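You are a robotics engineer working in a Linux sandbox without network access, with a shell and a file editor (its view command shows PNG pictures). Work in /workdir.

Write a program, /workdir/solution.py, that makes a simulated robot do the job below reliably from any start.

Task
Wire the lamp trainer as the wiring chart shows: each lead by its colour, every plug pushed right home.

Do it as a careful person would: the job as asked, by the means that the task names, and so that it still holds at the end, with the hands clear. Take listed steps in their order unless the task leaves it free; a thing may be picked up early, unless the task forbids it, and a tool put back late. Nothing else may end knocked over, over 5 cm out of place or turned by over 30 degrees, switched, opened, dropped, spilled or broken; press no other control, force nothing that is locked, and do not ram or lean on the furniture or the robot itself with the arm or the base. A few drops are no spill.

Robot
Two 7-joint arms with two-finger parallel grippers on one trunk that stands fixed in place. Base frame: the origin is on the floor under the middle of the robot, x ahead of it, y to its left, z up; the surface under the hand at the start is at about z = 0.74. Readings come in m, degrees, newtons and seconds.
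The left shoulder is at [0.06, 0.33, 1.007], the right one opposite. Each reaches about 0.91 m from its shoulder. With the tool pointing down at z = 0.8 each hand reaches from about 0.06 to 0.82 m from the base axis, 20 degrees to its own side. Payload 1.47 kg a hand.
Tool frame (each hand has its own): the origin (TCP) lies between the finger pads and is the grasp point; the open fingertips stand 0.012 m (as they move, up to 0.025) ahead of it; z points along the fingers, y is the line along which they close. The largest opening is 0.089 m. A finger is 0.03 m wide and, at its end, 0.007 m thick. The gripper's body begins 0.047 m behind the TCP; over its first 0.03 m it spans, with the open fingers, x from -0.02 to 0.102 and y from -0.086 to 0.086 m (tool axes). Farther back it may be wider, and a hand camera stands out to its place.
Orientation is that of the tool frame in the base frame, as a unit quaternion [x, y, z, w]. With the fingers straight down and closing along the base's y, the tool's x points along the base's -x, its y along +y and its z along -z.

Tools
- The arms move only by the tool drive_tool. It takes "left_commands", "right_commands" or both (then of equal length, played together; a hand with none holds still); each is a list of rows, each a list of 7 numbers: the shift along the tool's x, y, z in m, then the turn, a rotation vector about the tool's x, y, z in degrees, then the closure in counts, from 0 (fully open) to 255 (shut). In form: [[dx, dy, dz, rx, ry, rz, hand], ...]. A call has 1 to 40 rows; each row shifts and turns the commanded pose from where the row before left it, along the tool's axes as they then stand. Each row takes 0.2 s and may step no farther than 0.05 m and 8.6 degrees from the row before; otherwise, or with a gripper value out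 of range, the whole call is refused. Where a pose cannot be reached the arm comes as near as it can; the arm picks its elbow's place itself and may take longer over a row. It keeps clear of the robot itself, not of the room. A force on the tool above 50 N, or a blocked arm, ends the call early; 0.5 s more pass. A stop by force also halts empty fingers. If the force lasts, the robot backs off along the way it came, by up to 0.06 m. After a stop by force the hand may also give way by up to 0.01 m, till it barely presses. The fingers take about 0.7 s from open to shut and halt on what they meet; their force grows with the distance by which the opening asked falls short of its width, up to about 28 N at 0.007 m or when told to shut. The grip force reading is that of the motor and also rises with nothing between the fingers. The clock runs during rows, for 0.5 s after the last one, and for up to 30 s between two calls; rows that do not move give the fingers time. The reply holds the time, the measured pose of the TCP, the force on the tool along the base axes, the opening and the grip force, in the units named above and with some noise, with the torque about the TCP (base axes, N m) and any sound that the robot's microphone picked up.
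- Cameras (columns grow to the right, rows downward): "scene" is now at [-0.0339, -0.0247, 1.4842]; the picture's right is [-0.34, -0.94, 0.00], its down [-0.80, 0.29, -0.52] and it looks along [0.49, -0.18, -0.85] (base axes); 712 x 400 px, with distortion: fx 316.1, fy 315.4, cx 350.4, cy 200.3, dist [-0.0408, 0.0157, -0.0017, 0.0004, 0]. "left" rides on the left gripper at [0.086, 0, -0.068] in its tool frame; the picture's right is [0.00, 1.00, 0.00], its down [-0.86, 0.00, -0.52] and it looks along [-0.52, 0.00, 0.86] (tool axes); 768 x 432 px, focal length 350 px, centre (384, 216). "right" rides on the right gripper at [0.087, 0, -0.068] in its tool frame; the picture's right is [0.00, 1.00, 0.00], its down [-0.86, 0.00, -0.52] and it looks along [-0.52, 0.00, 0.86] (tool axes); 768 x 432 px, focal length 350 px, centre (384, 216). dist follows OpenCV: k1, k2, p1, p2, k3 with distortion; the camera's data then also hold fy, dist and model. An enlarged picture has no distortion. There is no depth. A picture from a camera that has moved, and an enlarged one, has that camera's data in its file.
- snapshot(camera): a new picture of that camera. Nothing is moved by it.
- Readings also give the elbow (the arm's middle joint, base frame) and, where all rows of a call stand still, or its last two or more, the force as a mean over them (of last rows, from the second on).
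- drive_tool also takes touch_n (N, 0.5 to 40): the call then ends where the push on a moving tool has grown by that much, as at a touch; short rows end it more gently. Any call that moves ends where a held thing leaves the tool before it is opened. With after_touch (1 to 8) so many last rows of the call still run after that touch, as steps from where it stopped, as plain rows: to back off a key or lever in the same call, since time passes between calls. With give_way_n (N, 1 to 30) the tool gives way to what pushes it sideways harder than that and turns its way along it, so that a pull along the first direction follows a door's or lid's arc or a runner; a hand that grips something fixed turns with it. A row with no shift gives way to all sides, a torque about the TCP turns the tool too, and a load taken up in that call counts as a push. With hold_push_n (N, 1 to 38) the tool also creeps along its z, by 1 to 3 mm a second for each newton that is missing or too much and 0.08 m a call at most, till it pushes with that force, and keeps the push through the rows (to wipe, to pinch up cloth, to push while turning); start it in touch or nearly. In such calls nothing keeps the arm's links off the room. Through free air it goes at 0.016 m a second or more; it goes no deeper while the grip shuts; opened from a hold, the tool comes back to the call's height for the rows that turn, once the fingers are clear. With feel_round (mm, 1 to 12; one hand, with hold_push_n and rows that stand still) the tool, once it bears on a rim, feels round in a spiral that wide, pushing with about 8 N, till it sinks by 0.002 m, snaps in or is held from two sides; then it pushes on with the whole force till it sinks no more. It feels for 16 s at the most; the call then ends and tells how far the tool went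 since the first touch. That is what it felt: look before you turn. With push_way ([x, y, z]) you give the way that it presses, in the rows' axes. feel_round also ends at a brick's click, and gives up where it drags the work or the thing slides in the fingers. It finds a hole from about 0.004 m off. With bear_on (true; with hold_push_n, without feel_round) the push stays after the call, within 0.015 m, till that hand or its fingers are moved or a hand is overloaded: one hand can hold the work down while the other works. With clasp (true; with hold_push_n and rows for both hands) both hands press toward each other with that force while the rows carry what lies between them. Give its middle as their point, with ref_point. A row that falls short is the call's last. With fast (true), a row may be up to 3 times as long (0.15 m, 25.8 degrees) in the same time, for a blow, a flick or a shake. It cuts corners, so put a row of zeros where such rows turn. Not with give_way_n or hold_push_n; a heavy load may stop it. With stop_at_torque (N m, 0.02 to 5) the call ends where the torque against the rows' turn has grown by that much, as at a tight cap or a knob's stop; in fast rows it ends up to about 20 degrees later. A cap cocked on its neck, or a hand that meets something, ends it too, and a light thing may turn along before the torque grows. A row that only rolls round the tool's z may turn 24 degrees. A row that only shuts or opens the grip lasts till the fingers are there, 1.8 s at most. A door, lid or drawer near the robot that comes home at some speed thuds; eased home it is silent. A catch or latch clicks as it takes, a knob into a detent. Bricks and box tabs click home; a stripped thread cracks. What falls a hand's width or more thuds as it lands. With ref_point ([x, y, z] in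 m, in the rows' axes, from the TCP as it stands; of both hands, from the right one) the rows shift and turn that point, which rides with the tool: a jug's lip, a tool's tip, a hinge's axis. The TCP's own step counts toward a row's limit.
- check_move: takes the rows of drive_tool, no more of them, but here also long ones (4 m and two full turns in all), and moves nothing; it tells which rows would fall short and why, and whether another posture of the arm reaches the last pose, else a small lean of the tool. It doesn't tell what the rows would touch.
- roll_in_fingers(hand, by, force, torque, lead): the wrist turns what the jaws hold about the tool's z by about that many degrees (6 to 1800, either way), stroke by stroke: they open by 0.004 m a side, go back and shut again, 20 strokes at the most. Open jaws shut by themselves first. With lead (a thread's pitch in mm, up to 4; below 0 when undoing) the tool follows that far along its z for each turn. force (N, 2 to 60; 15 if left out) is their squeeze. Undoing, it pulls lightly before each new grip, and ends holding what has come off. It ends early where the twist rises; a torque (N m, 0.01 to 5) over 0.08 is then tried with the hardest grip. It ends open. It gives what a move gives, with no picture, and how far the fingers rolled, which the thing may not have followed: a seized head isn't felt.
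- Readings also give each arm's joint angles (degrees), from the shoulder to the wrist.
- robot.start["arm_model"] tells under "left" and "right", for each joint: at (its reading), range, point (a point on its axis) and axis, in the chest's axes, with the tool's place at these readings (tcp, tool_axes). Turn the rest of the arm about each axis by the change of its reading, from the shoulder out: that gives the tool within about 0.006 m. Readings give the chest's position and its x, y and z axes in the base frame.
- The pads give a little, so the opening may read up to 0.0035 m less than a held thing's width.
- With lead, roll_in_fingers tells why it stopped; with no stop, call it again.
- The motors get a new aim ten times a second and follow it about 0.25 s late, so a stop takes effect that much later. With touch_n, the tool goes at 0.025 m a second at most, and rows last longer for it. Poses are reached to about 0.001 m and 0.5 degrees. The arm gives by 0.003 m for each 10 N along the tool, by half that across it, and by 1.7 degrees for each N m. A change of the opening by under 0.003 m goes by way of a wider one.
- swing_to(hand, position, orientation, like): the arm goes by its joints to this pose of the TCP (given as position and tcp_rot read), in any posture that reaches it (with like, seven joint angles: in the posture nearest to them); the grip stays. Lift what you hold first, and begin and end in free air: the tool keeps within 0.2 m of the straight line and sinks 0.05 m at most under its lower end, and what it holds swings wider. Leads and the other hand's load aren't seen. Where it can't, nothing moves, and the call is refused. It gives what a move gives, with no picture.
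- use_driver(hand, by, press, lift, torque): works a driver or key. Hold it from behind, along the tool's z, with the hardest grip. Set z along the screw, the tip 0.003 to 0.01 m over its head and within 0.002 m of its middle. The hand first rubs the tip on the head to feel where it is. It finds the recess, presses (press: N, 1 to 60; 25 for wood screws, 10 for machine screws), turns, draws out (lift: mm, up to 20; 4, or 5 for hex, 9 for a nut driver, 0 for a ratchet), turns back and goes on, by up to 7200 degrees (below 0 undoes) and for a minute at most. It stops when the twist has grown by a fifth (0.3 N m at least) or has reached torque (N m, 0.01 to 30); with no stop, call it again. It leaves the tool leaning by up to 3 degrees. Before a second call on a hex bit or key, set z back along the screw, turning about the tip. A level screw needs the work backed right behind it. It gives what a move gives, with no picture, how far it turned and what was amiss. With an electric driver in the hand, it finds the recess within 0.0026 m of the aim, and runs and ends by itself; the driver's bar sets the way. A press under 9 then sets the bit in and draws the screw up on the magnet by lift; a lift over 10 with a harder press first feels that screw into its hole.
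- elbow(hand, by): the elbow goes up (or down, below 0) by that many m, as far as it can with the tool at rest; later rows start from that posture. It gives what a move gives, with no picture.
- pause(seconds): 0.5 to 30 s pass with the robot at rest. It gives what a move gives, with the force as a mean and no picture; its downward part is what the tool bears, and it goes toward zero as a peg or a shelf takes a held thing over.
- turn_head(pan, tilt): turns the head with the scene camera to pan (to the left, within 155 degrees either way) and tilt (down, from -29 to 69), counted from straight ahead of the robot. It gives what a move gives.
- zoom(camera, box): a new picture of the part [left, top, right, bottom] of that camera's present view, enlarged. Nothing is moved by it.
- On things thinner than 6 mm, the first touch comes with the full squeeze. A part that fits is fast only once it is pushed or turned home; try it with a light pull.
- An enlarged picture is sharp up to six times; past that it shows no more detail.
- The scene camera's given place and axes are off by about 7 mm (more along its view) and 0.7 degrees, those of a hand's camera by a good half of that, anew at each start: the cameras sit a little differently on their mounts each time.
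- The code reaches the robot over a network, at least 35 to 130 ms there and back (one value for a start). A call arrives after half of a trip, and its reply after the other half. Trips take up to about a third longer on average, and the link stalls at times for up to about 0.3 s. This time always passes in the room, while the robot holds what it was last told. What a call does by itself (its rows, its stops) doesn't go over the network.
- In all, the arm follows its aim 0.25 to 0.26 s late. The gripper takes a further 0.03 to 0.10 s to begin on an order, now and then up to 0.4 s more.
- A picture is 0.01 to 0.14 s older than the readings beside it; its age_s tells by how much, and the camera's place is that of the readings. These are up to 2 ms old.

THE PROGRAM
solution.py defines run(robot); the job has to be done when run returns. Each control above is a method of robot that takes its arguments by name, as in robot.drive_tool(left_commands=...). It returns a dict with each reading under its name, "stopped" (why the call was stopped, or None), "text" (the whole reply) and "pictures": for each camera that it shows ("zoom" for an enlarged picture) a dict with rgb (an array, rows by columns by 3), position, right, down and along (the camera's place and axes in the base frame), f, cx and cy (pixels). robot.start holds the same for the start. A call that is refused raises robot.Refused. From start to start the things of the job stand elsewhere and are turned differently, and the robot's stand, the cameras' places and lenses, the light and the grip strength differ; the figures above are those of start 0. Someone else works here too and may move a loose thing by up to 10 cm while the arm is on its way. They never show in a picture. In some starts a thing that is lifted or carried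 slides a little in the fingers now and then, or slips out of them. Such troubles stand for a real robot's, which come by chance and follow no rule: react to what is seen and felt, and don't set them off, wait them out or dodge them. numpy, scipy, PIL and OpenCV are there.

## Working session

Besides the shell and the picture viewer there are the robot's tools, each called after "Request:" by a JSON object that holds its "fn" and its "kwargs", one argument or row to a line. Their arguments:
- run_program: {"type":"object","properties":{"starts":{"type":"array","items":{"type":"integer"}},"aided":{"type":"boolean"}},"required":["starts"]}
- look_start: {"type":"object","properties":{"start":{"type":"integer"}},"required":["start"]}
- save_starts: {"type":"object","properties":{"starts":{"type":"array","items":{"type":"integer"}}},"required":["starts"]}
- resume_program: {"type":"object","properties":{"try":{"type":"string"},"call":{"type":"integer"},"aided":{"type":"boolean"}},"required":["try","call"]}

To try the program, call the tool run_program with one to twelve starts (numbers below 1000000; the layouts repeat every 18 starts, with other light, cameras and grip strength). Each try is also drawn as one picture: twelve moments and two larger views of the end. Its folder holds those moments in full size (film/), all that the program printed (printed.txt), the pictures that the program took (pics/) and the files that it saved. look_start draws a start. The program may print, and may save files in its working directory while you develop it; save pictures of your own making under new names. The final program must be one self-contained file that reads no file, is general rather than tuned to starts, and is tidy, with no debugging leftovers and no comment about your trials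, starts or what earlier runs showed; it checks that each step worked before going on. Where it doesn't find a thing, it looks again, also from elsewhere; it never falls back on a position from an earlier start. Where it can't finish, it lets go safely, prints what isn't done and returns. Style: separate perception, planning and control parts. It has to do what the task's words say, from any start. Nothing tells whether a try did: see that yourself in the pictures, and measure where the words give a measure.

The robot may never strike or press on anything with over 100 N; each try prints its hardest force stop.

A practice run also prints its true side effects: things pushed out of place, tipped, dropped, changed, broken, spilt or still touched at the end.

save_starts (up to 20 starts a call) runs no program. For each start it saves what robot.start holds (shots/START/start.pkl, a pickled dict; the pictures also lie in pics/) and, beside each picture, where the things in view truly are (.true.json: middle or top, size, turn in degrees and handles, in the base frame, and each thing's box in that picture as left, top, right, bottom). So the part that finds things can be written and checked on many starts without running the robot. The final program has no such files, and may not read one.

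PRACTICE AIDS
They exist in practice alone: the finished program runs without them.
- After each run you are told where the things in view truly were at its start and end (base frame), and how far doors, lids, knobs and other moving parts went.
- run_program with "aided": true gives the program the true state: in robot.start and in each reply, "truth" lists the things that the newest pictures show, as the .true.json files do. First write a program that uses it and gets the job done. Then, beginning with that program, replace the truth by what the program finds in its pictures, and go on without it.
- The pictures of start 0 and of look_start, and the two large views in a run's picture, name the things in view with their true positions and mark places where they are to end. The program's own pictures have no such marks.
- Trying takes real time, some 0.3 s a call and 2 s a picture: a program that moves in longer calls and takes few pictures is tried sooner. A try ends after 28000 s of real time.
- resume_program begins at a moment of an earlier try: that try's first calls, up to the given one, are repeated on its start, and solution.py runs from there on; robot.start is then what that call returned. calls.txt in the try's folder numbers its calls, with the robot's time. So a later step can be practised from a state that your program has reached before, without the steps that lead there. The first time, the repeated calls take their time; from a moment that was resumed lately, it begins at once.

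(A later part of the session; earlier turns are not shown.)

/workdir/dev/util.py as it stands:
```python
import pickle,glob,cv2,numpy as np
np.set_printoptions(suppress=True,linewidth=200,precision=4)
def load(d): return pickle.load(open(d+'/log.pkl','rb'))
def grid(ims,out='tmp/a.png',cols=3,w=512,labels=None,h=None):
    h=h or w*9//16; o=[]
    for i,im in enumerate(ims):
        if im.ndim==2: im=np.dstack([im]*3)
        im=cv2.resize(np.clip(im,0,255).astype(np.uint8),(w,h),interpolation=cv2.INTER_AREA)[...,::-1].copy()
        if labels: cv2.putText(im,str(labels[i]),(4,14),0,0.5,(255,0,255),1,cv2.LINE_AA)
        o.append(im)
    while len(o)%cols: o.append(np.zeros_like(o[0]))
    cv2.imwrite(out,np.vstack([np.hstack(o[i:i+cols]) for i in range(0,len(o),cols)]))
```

```bash
cd /workdir && ./py - <<'E'
from util import *
import json
print(json.load(open('shots/0/pics/000_scene.true.json')))
ims=[];lab=[]
for s in (3,4,5,9,12,14,15,16):
    L=load(f'runs/008_start{s}')
    ims.append(L[1]['pic']['rgb']);lab.append(s)
grid(ims,'tmp/a.png',2,712,lab)
E
```

```text
{'time_s': 0.0, 'things': [{'name': 'red patch lead', 'centre': [0.441, -0.176, 0.742], 'corners': [[0.424, -0.382, 0.746], [0.424, -0.382, 0.746], [0.458, 0.03, 0.746], [0.458, 0.03, 0.746]], 'top_z': 0.746, 'box': [272, 172, 412, 205]}, {'name': 'red test plug', 'centre': [0.46, 0.055, 0.746], 'size': [0.012, 0.012, 0.054], 'yaw': -32.0, 'tilt': 90, 'foot_top_z': [0.74, 0.752], 'box': [253, 204, 272, 210]}, {'name': 'red test plug', 'centre': [0.422, -0.407, 0.746], 'size': [0.012, 0.012, 0.054], 'yaw': 153.0, 'tilt': 90, 'foot_top_z': [0.74, 0.752], 'box': [412, 167, 429, 173]}, {'name': 'yellow patch lead', 'centre': [0.32, -0.087, 0.742], 'corners': [[0.312, -0.289, 0.746], [0.312, -0.289, 0.746],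 [0.318, 0.118, 0.746], [0.318, 0.118, 0.746]], 'top_z': 0.746, 'box': [250, 213, 398, 261]}, {'name': 'yellow test plug', 'centre': [0.317, 0.143, 0.746], 'size': [0.012, 0.012, 0.054], 'yaw': -9.0, 'tilt': 90, 'foot_top_z': [0.74, 0.752], 'box': [229, 259, 251, 268]}, {'name': 'yellow test plug', 'centre': [0.318, -0.314, 0.746], 'size': [0.012, 0.012, 0.054], 'yaw': -176.0, 'tilt': 90, 'foot_top_z': [0.74, 0.752], 'box': [398, 204, 414, 214]}, {'name': 'black patch lead', 'centre': [0.311, -0.179, 0.743], 'corners': [[0.293, 0.026, 0.746], [0.338, -0.384, 0.746], [0.338, -0.384, 0.746], [0.293, 0.026, 0.746]], 'top_z': 0.746, 'box': [288, 195, 426, 257]}, {'name': 'black test plug', 'centre': [0.293, 0.051, 0.746], 'size': [0.012, 0.012, 0.054], 'yaw': -20.0, 'tilt': 90, 'foot_top_z': [0.74, 0.752], 'box': [267, 256, 288, 265]}, {'name': 'black test plug', 'centre': [0.341, -0.409, 0.746], 'size': [0.012, 0.012, 0.054], 'yaw': 4.0, 'tilt': 90, 'foot_top_z': [0.74, 0.752], 'box': [425, 188, 442, 196]}, {'name': 'blue patch lead', 'centre': [0.434, -0.058, 0.742], 'corners': [[0.408, -0.263, 0.746], [0.408, -0.263, 0.746], [0.46, 0.148, 0.746], [0.46, 0.148, 0.746]], 'top_z': 0.746, 'box': [230, 188, 376, 218]}, {'name': 'blue test plug', 'centre': [0.464, 0.173, 0.746], 'size': [0.012, 0.012, 0.054], 'yaw': -50.0, 'tilt': 90, 'foot_top_z': [0.74, 0.752], 'box': [210, 215, 230, 222]}, {'name': 'blue test plug', 'centre': [0.405, -0.288, 0.746], 'size': [0.012, 0.012, 0.054], 'yaw': 16.0, 'tilt': 90, 'foot_top_z': [0.74, 0.752], 'box': [376, 184, 394, 190]}, {'name': 'green patch lead', 'centre': [0.376, -0.077, 0.742], 'corners': [[0.378, 0.13, 0.746], [0.374, -0.284, 0.746], [0.374, -0.284, 0.746], [0.378, 0.13, 0.746]], 'top_z': 0.746, 'box': [241, 195, 388, 242]}, {'name':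 'green test plug', 'centre': [0.378, 0.155, 0.746], 'size': [0.012, 0.012, 0.054], 'yaw': -95.0, 'tilt': 90, 'foot_top_z': [0.74, 0.752], 'box': [221, 240, 241, 248]}, {'name': 'green test plug', 'centre': [0.373, -0.309, 0.746], 'size': [0.012, 0.012, 0.054], 'yaw': 145.0, 'tilt': 90, 'foot_top_z': [0.74, 0.752], 'box': [388, 190, 405, 197]}, {'name': 'lamp trainer', 'centre': [0.561, -0.055, 0.807], 'size': [0.53, 0.117, 0.134], 'yaw': -93.0, 'tilt': 0, 'foot_top_z': [0.74, 0.874], 'box': [181, 104, 384, 202]}]}
```

View /workdir/tmp/a.png

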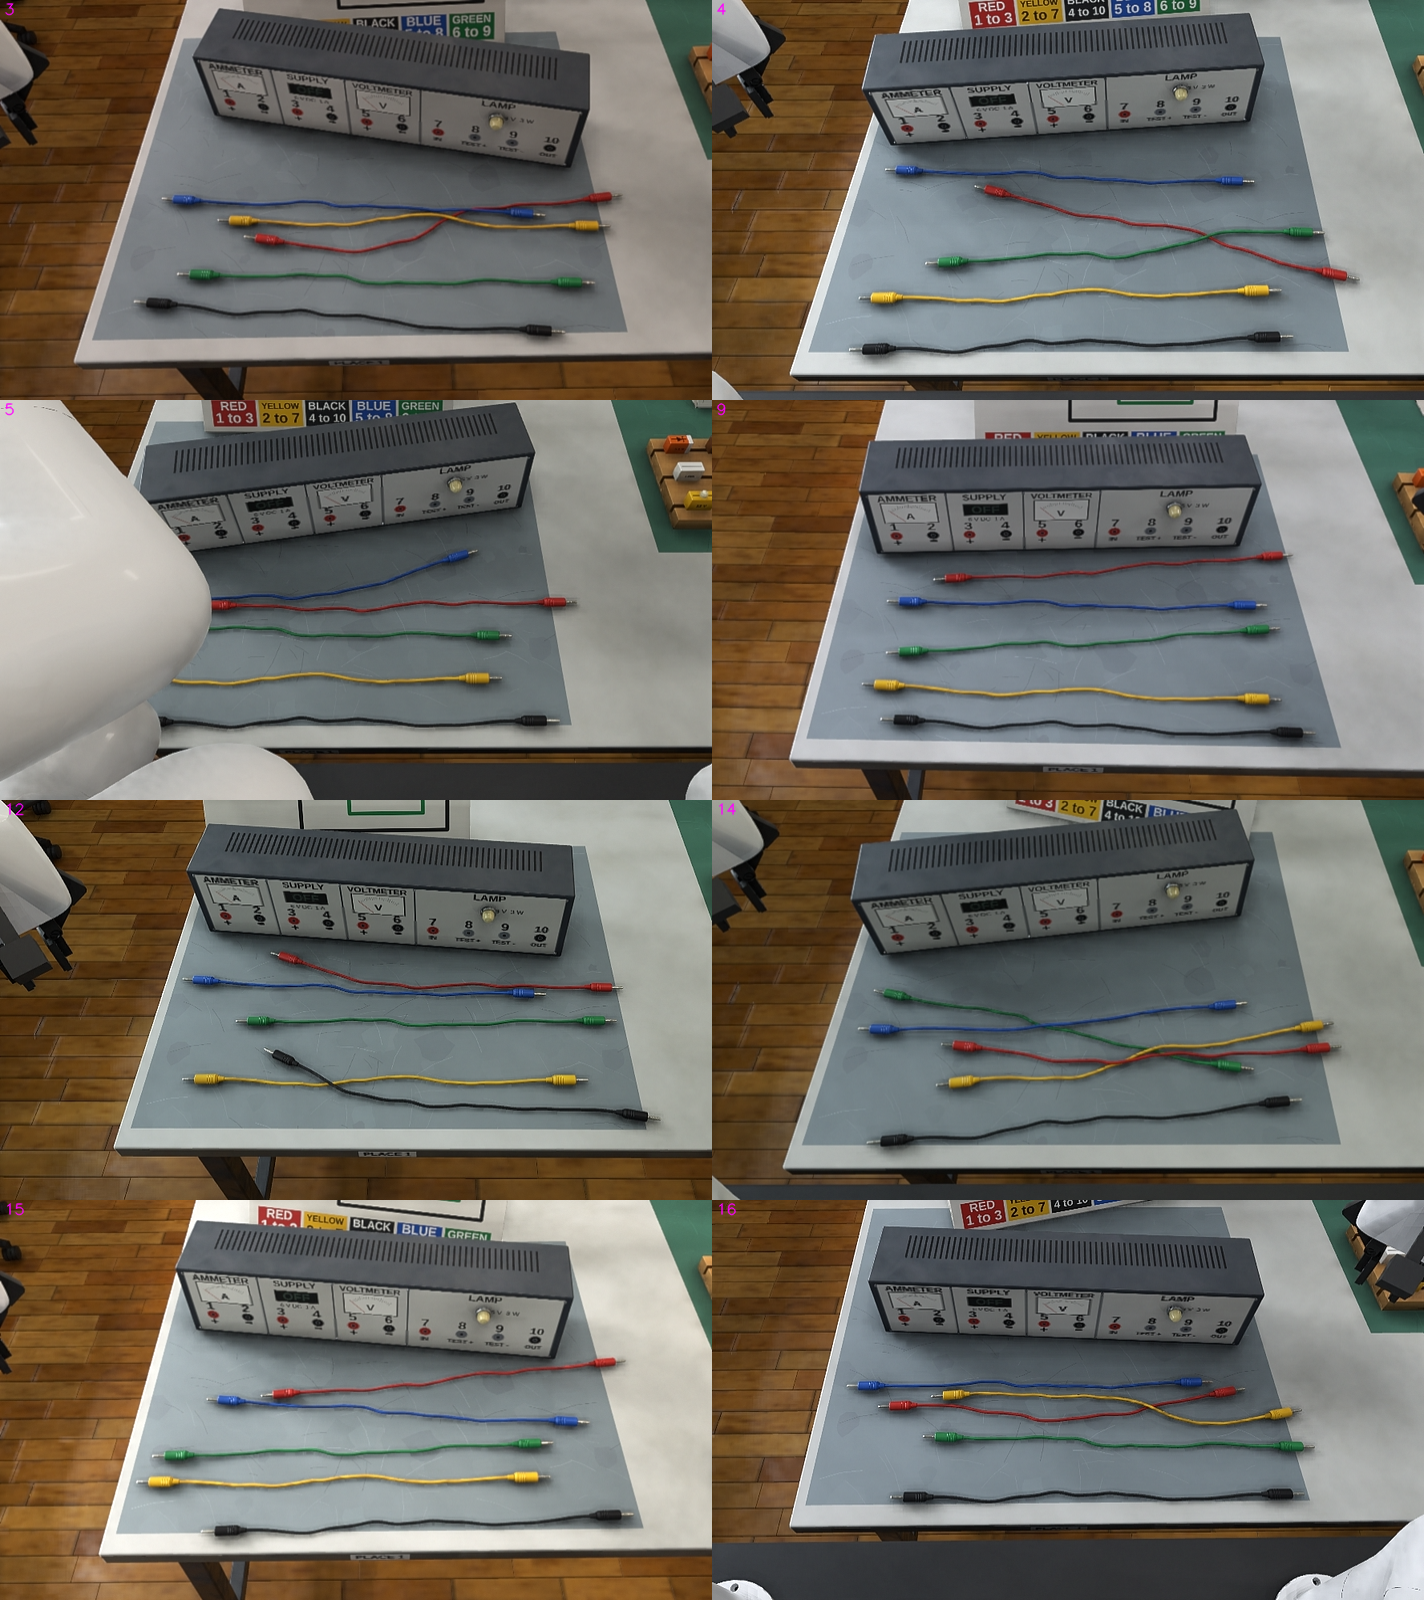

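```bash
cd /workdir && ./py - <<'E'
from util import *
ims=[];lab=[]
for s in (3,4,9,12,14,16):
    L=load(f'runs/008_start{s}')
    ims.append(L[2]['pic']['rgb']);lab.append(s)
grid(ims,'tmp/a.png',2,712,lab)
L=load('runs/008_start12')
grid([L[i]['pic']['rgb'] for i in (3,4,5,6,7,8,10,14,15)],'tmp/b.png',3,560,(3,4,5,6,7,8,10,14,15))
E
```

```text
(no output)
```

View /workdir/tmp/a.png

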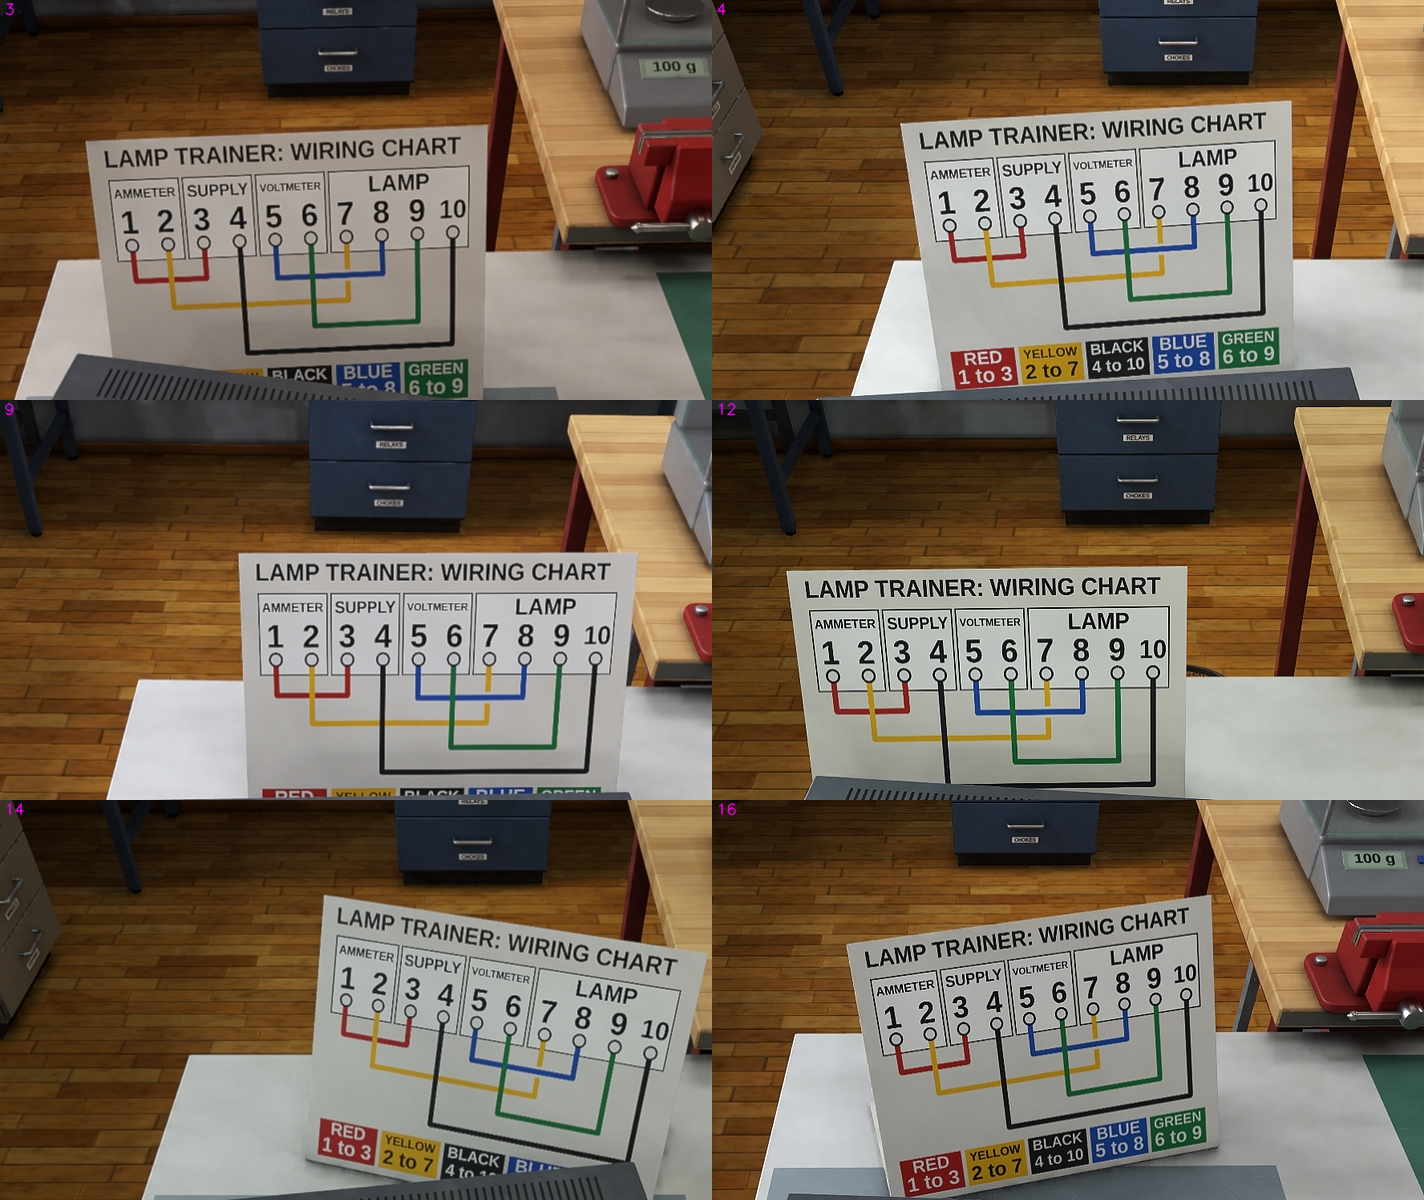

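View /workdir/tmp/b.png

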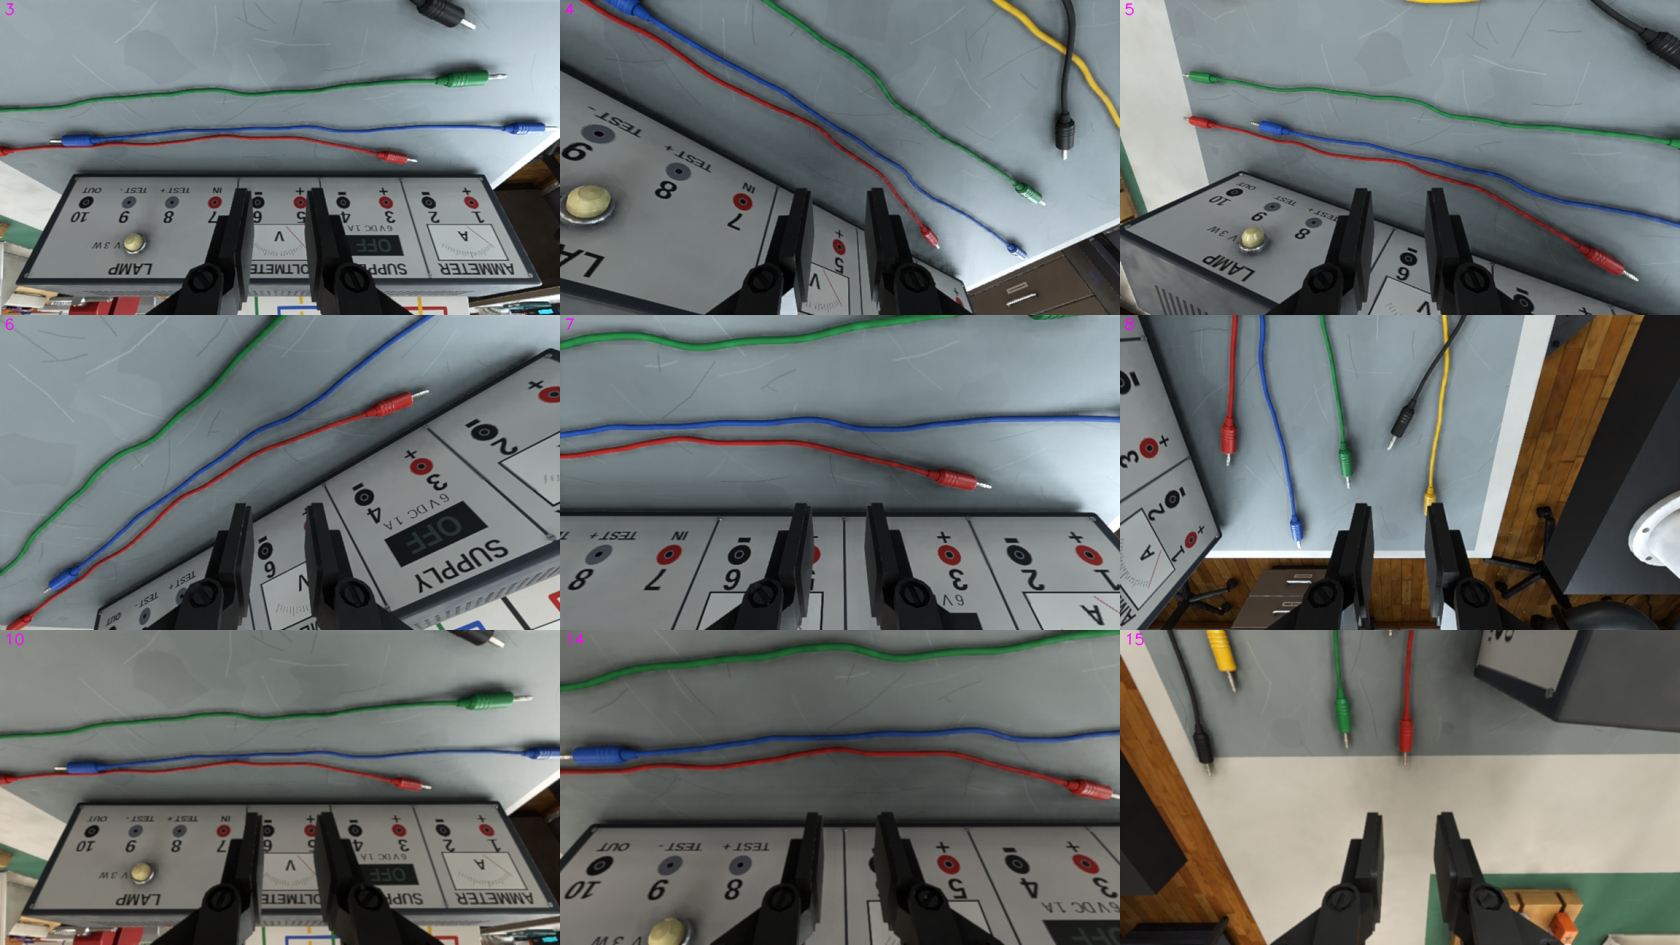

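```bash
cd /workdir && ./py - <<'E'
from util import *
L=load('runs/007_start2')
for i,l in enumerate(L): print(i,l['cam'],l['box'])
M=load('runs/008_start12')
c=M[4]['pic']['rgb'][20:110,620:768]
ims=[L[i]['pic']['rgb'] for i in (1,2,3,5,8)]+[cv2.resize(c,None,fx=5,fy=5,interpolation=cv2.INTER_CUBIC)]
grid(ims,'tmp/a.png',2,768)
E
```

```text
0 left None
1 left None
2 left None
3 left [np.float64(282.0195268238471), np.float64(268.10087445535527), np.float64(482.5384083686201), np.float64(380.89274532429005)]
4 scene [np.float64(217.65856942938498), np.float64(160.31294184710418), np.float64(326.1993750178714), np.float64(221.36714499062776)]
5 left [np.float64(277.9761600094766), np.float64(243.05014141356153), np.float64(495.9461377290398), np.float64(365.65825388081583)]
6 left [np.float64(260.87251111680905), np.float64(196.4759174721371), np.float64(508.38275598437144), np.float64(335.7004302101409)]
7 left None
8 scene [np.float64(190.34280040219895), np.float64(121.0515451772501), np.float64(487.90100066734874), np.float64(288.4280328263969)]
```

View /workdir/tmp/a.png

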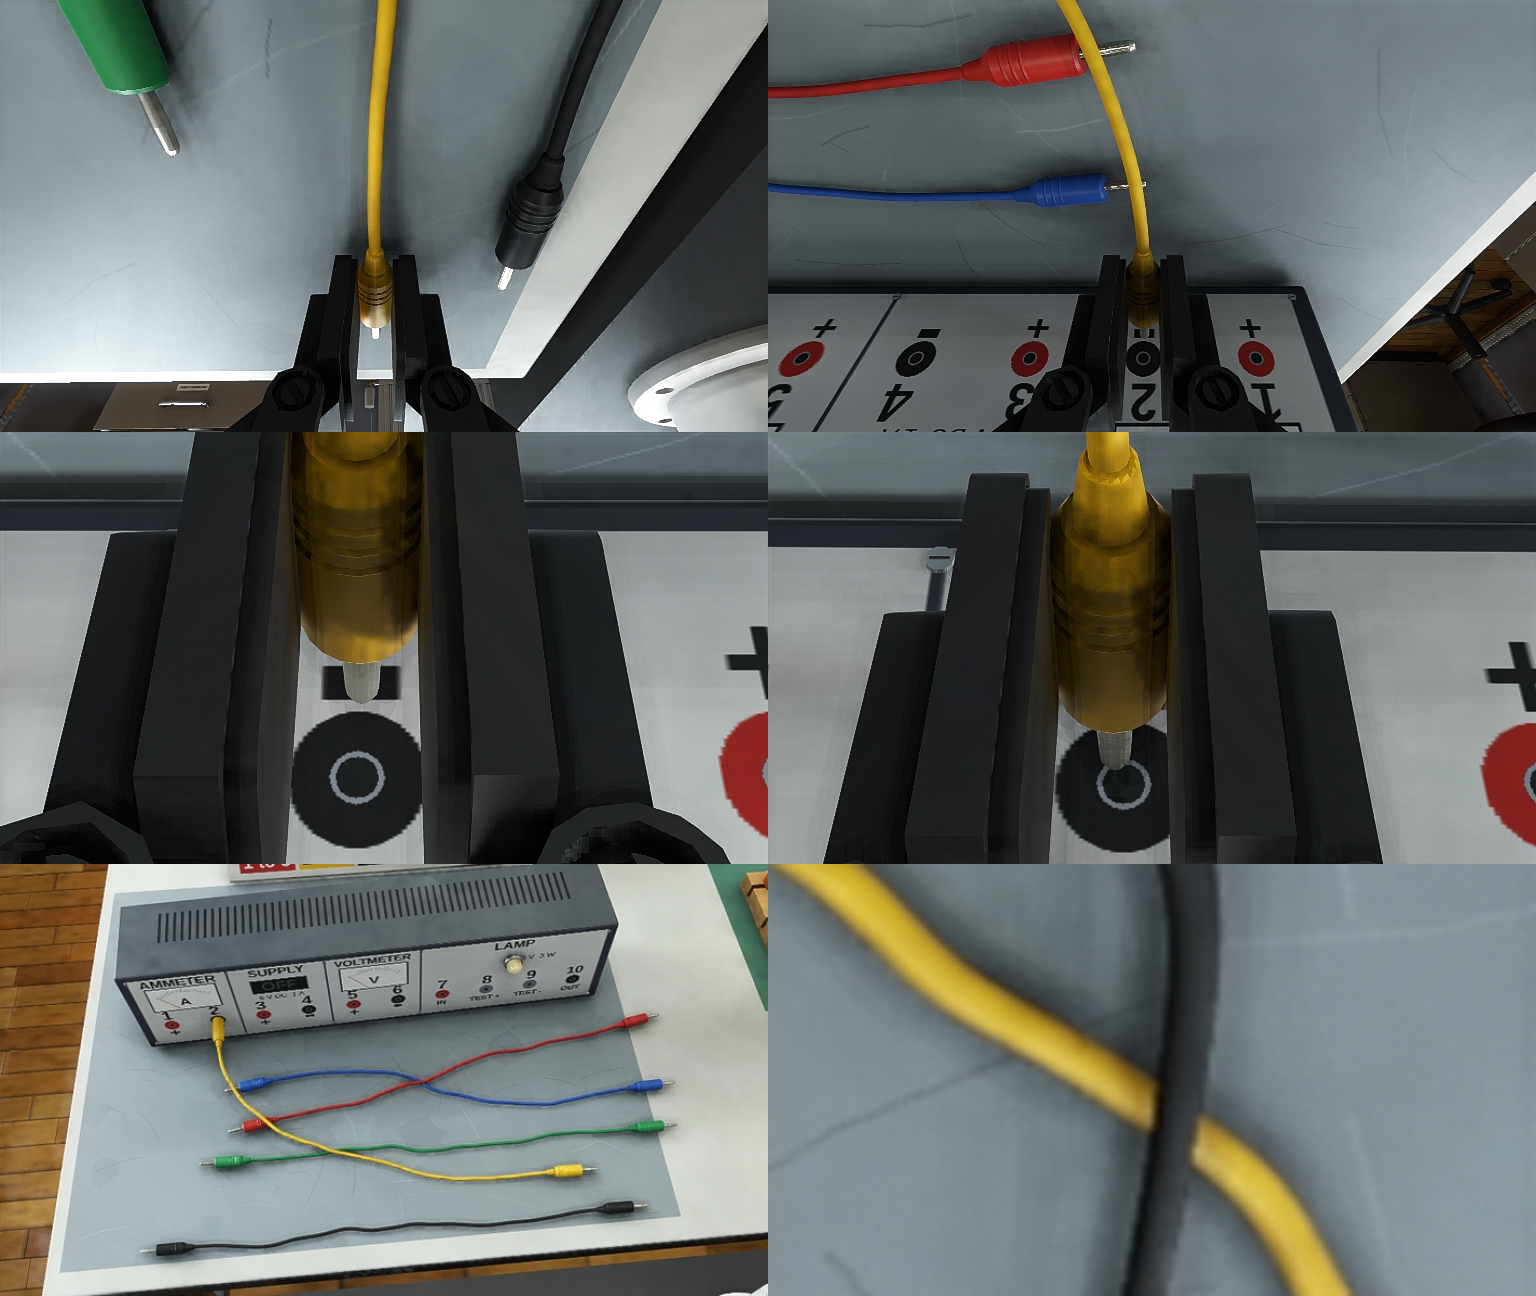

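```bash
cd /workdir && ls runs/008_start3 runs/008_start3/pics | head -60 | tr '\n' ' '; cat runs/008_start3/pics/*001*.json | head -c 700; echo; head -12 runs/008_start3/calls.txt | cut -c1-200; df -h . | tail -1; ./py - <<'E'
from util import *
L=load('runs/008_start3')
for i in (0,1,3):
    print({k:(np.round(v,4) if k!='rgb' and not isinstance(v,str) else '') for k,v in L[i]['pic'].items()})
import json
for s in range(18):
    T={}
    for c in ('scene','left','right'):
        for t in json.load(open(f'shots/{s}/pics/000_{c}.true.json'))['things']: T[(t['name'],tuple(t['centre']))]=t
    tr=[t for t in T.values() if t['name']=='lamp trainer'][0]; h=np.radians(tr['yaw']+90)
    f=np.array([np.cos(h),np.sin(h)]);l=np.array([-f[1],f[0]]);O=np.array(tr['centre'][:2])-f*.0424
    o='%2d x%.2f y%5.2f h%3d|'%(s,O[0],O[1],np.degrees(h))
    for c in ('red','blue','green','yellow','black'):
        ps=sorted([(float((np.array(t['centre'][:2])-O)@l),float(-(np.array(t['centre'][:2])-O)@f)) for t in T.values() if t['name']==c+' test plug'],reverse=True)
        o+=' '+c[:3]+' '+' '.join('%4d,%3d'%(a*1000,b*1000) for a,b in ps)+'        '*(2-len(ps))+'|'
    print(o)
E
```

```text
runs/008_start3: calls.txt film film.png log.pkl pics printed.txt solution.py  runs/008_start3/pics: 000_left.json 000_left.png 000_right.json 000_right.png 000_scene.json 000_scene.png 003_scene.json 003_scene.png 004_zoom.json 004_zoom.png 005_zoom.json 005_zoom.png 007_left.json 007_left.png 009_left.json 009_left.png 012_left.json 012_left.png 014_left.json 014_left.png 016_left.json 016_left.png 021_left.json 021_left.png 025_left.json 025_left.png 029_right.json 029_right.png 031_right.json 031_right.png 033_right.json 033_right.png 036_right.json 036_right.png 038_right.json 038_right.png 042_right.json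 042_right.png 045_right.json 045_right.png 
1 2.7 s drive_tool
2 3.9 s turn_head
3 4.0 s snapshot
4 4.2 s zoom
5 4.3 s zoom
6 6.5 s drive_tool
7 6.6 s snapshot
8 8.5 s drive_tool
9 8.6 s snapshot
10 10.3 s drive_tool
11 10.4 s snapshot
12 12.4 s drive_tool
/dev/vda        252G  1.8G   80G   3% /
{'position': array([-0.0196, -0.0001,  1.496 ]), 'right': array([-0.0015, -1.    ,  0.    ]), 'down': array([-0.7654,  0.0012, -0.6436]), 'along': array([ 0.6436, -0.001 , -0.7654]), 'f': np.float64(342.3), 'cx': np.float64(350.4), 'cy': np.float64(200.3), 'fy': np.float64(341.6), 'dist': array([-0.0408,  0.0157, -0.0017,  0.0004,  0.    ]), 'model': '', 'age_s': np.float64(0.045), 'rgb': ''}
{'position': array([-0.0196, -0.0001,  1.496 ]), 'right': array([-0.0015, -1.    ,  0.    ]), 'down': array([-0.7654,  0.0012, -0.6436]), 'along': array([ 0.6436, -0.001 , -0.7654]), 'f': np.float64(632.9), 'cx': np.float64(401.8), 'cy': np.float64(99.6), 'age_s': np.float64(0.018), 'rgb': ''}
{'position': array([0.2632, 0.0883, 0.9112]), 'right': array([0.2028, 0.9792, 0.0011]), 'down': array([ 0.5425, -0.1133,  0.8324]), 'along': array([ 0.8152, -0.1683, -0.5542]), 'f': np.float64(349.9), 'cx': np.float64(384.0), 'cy': np.float64(216.0), 'age_s': np.float64(0.048), 'rgb': ''}
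 0 x0.52 y-0.05 h -3| red  104, 64 -358, 77| blu  222, 66 -240,101| gre  200,151 -263,132| yel  184,211 -271,186| bla   91,230 -365,158|
 1 x0.55 y-0.02 h  8| red  259, 75 -195,139| blu  269, 40 -189,107| gre  295,131 -167,167| yel  208,159 -247,240| bla  178, 65 -261,207|
 2 x0.47 y-0.01 h  3| red  152,114 -305, 41| blu  154, 64 -294,129| gre  182,154 -280,179| yel  272,195 -190,216| bla  241,240 -221,263|
 3 x0.53 y 0.03 h-12| red  119,182 -308, 35| blu  251,146 -208, 81| gre  184,244 -273,165| yel  163,163 -292, 82| bla  221,287 -239,231|
 4 x0.51 y 0.08 h  5| red  112, 85 -322,242| blu  239, 41 -221, 99| gre  166,182 -295,183| yel  242,222 -221,253| bla  242,281 -221,309|
 5 x0.48 y 0.08 h  9| red  191, 90 -267,158| blu  305, 56 -153, 67| gre  288,106 -166,191| yel  318,170 -139,244| bla  263,232 -195,304|
 6 x0.48 y 0.08 h  4| red  145, 65 -318, 62| blu  253, 91 -207,137| gre  222,154 -239,195| yel  197,199 -264,239| bla  216,252 -246,290|
 7 x0.54 y 0.04 h  4| red  254,136 -208,168| blu  173,107 -290,122| gre  303,187 -154,240| yel  172,223 -283,173| bla  293,263 -170,258|
 8 x0.43 y-0.04 h  1| red  236, 90 -227, 85| blu  240, 46 -223, 52| gre  254,135 -210,125| yel  232,163 -231,170| bla  232,218 -231,215|
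 9 x0.59 y-0.02 h  3| red  152, 44 -310, 19| blu  212, 82 -250,103| gre  204,160 -258,142| yel  230,206 -232,241| bla  201,253 -261,285|
10 x0.47 y 0.08 h -8| red  200,160 -258, 94| blu  208,121 -250, 49| gre  116,193 -344,139| yel  213,236 -246,174| bla  176,266 -282,202|
11 x0.56 y 0.10 h-12| red   63,185 -373, 30| blu  213,149 -246, 86| gre  169,235 -281,129| yel  135,273 -317,173| bla   38,303 -411,190|
12 x0.59 y 0.08 h -5| red  136, 36 -322, 49| blu  249, 87 -213, 70| gre  153,148 -308,106| yel  197,239 -265,199| bla  106,198 -349,240|
13 x0.52 y 0.08 h-10| red  173,211 -283,131| blu  238,153 -216, 60| gre  134,244 -324,174| yel  198,288 -257,201| bla  125,324 -333,251|
14 x0.49 y 0.08 h  7| red  142,153 -315,212| blu  252,116 -210,138| gre  240, 66 -196,222| yel  144,200 -316,181| bla  220,260 -243,272|
15 x0.58 y 0.02 h -7| red  113, 99 -338, -5| blu  185,117 -277, 99| gre  230,208 -228,139| yel  237,246 -222,188| bla  138,299 -320,227|
16 x0.43 y-0.05 h -3| red  223,114 -234, 73| blu  273, 87 -189, 60| gre  154,155 -309,147| yel  152, 95 -305,101| bla  182,232 -280,209|
17 x0.49 y 0.06 h -5| red  120,119 -318,-22| blu  256, 98 -199, 66| gre  227,132 -236,122| yel  201,194 -261,156| bla  217,250 -245,219|cat: 'runs/008_start3/pics/*001*.json': No such file or directory
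```

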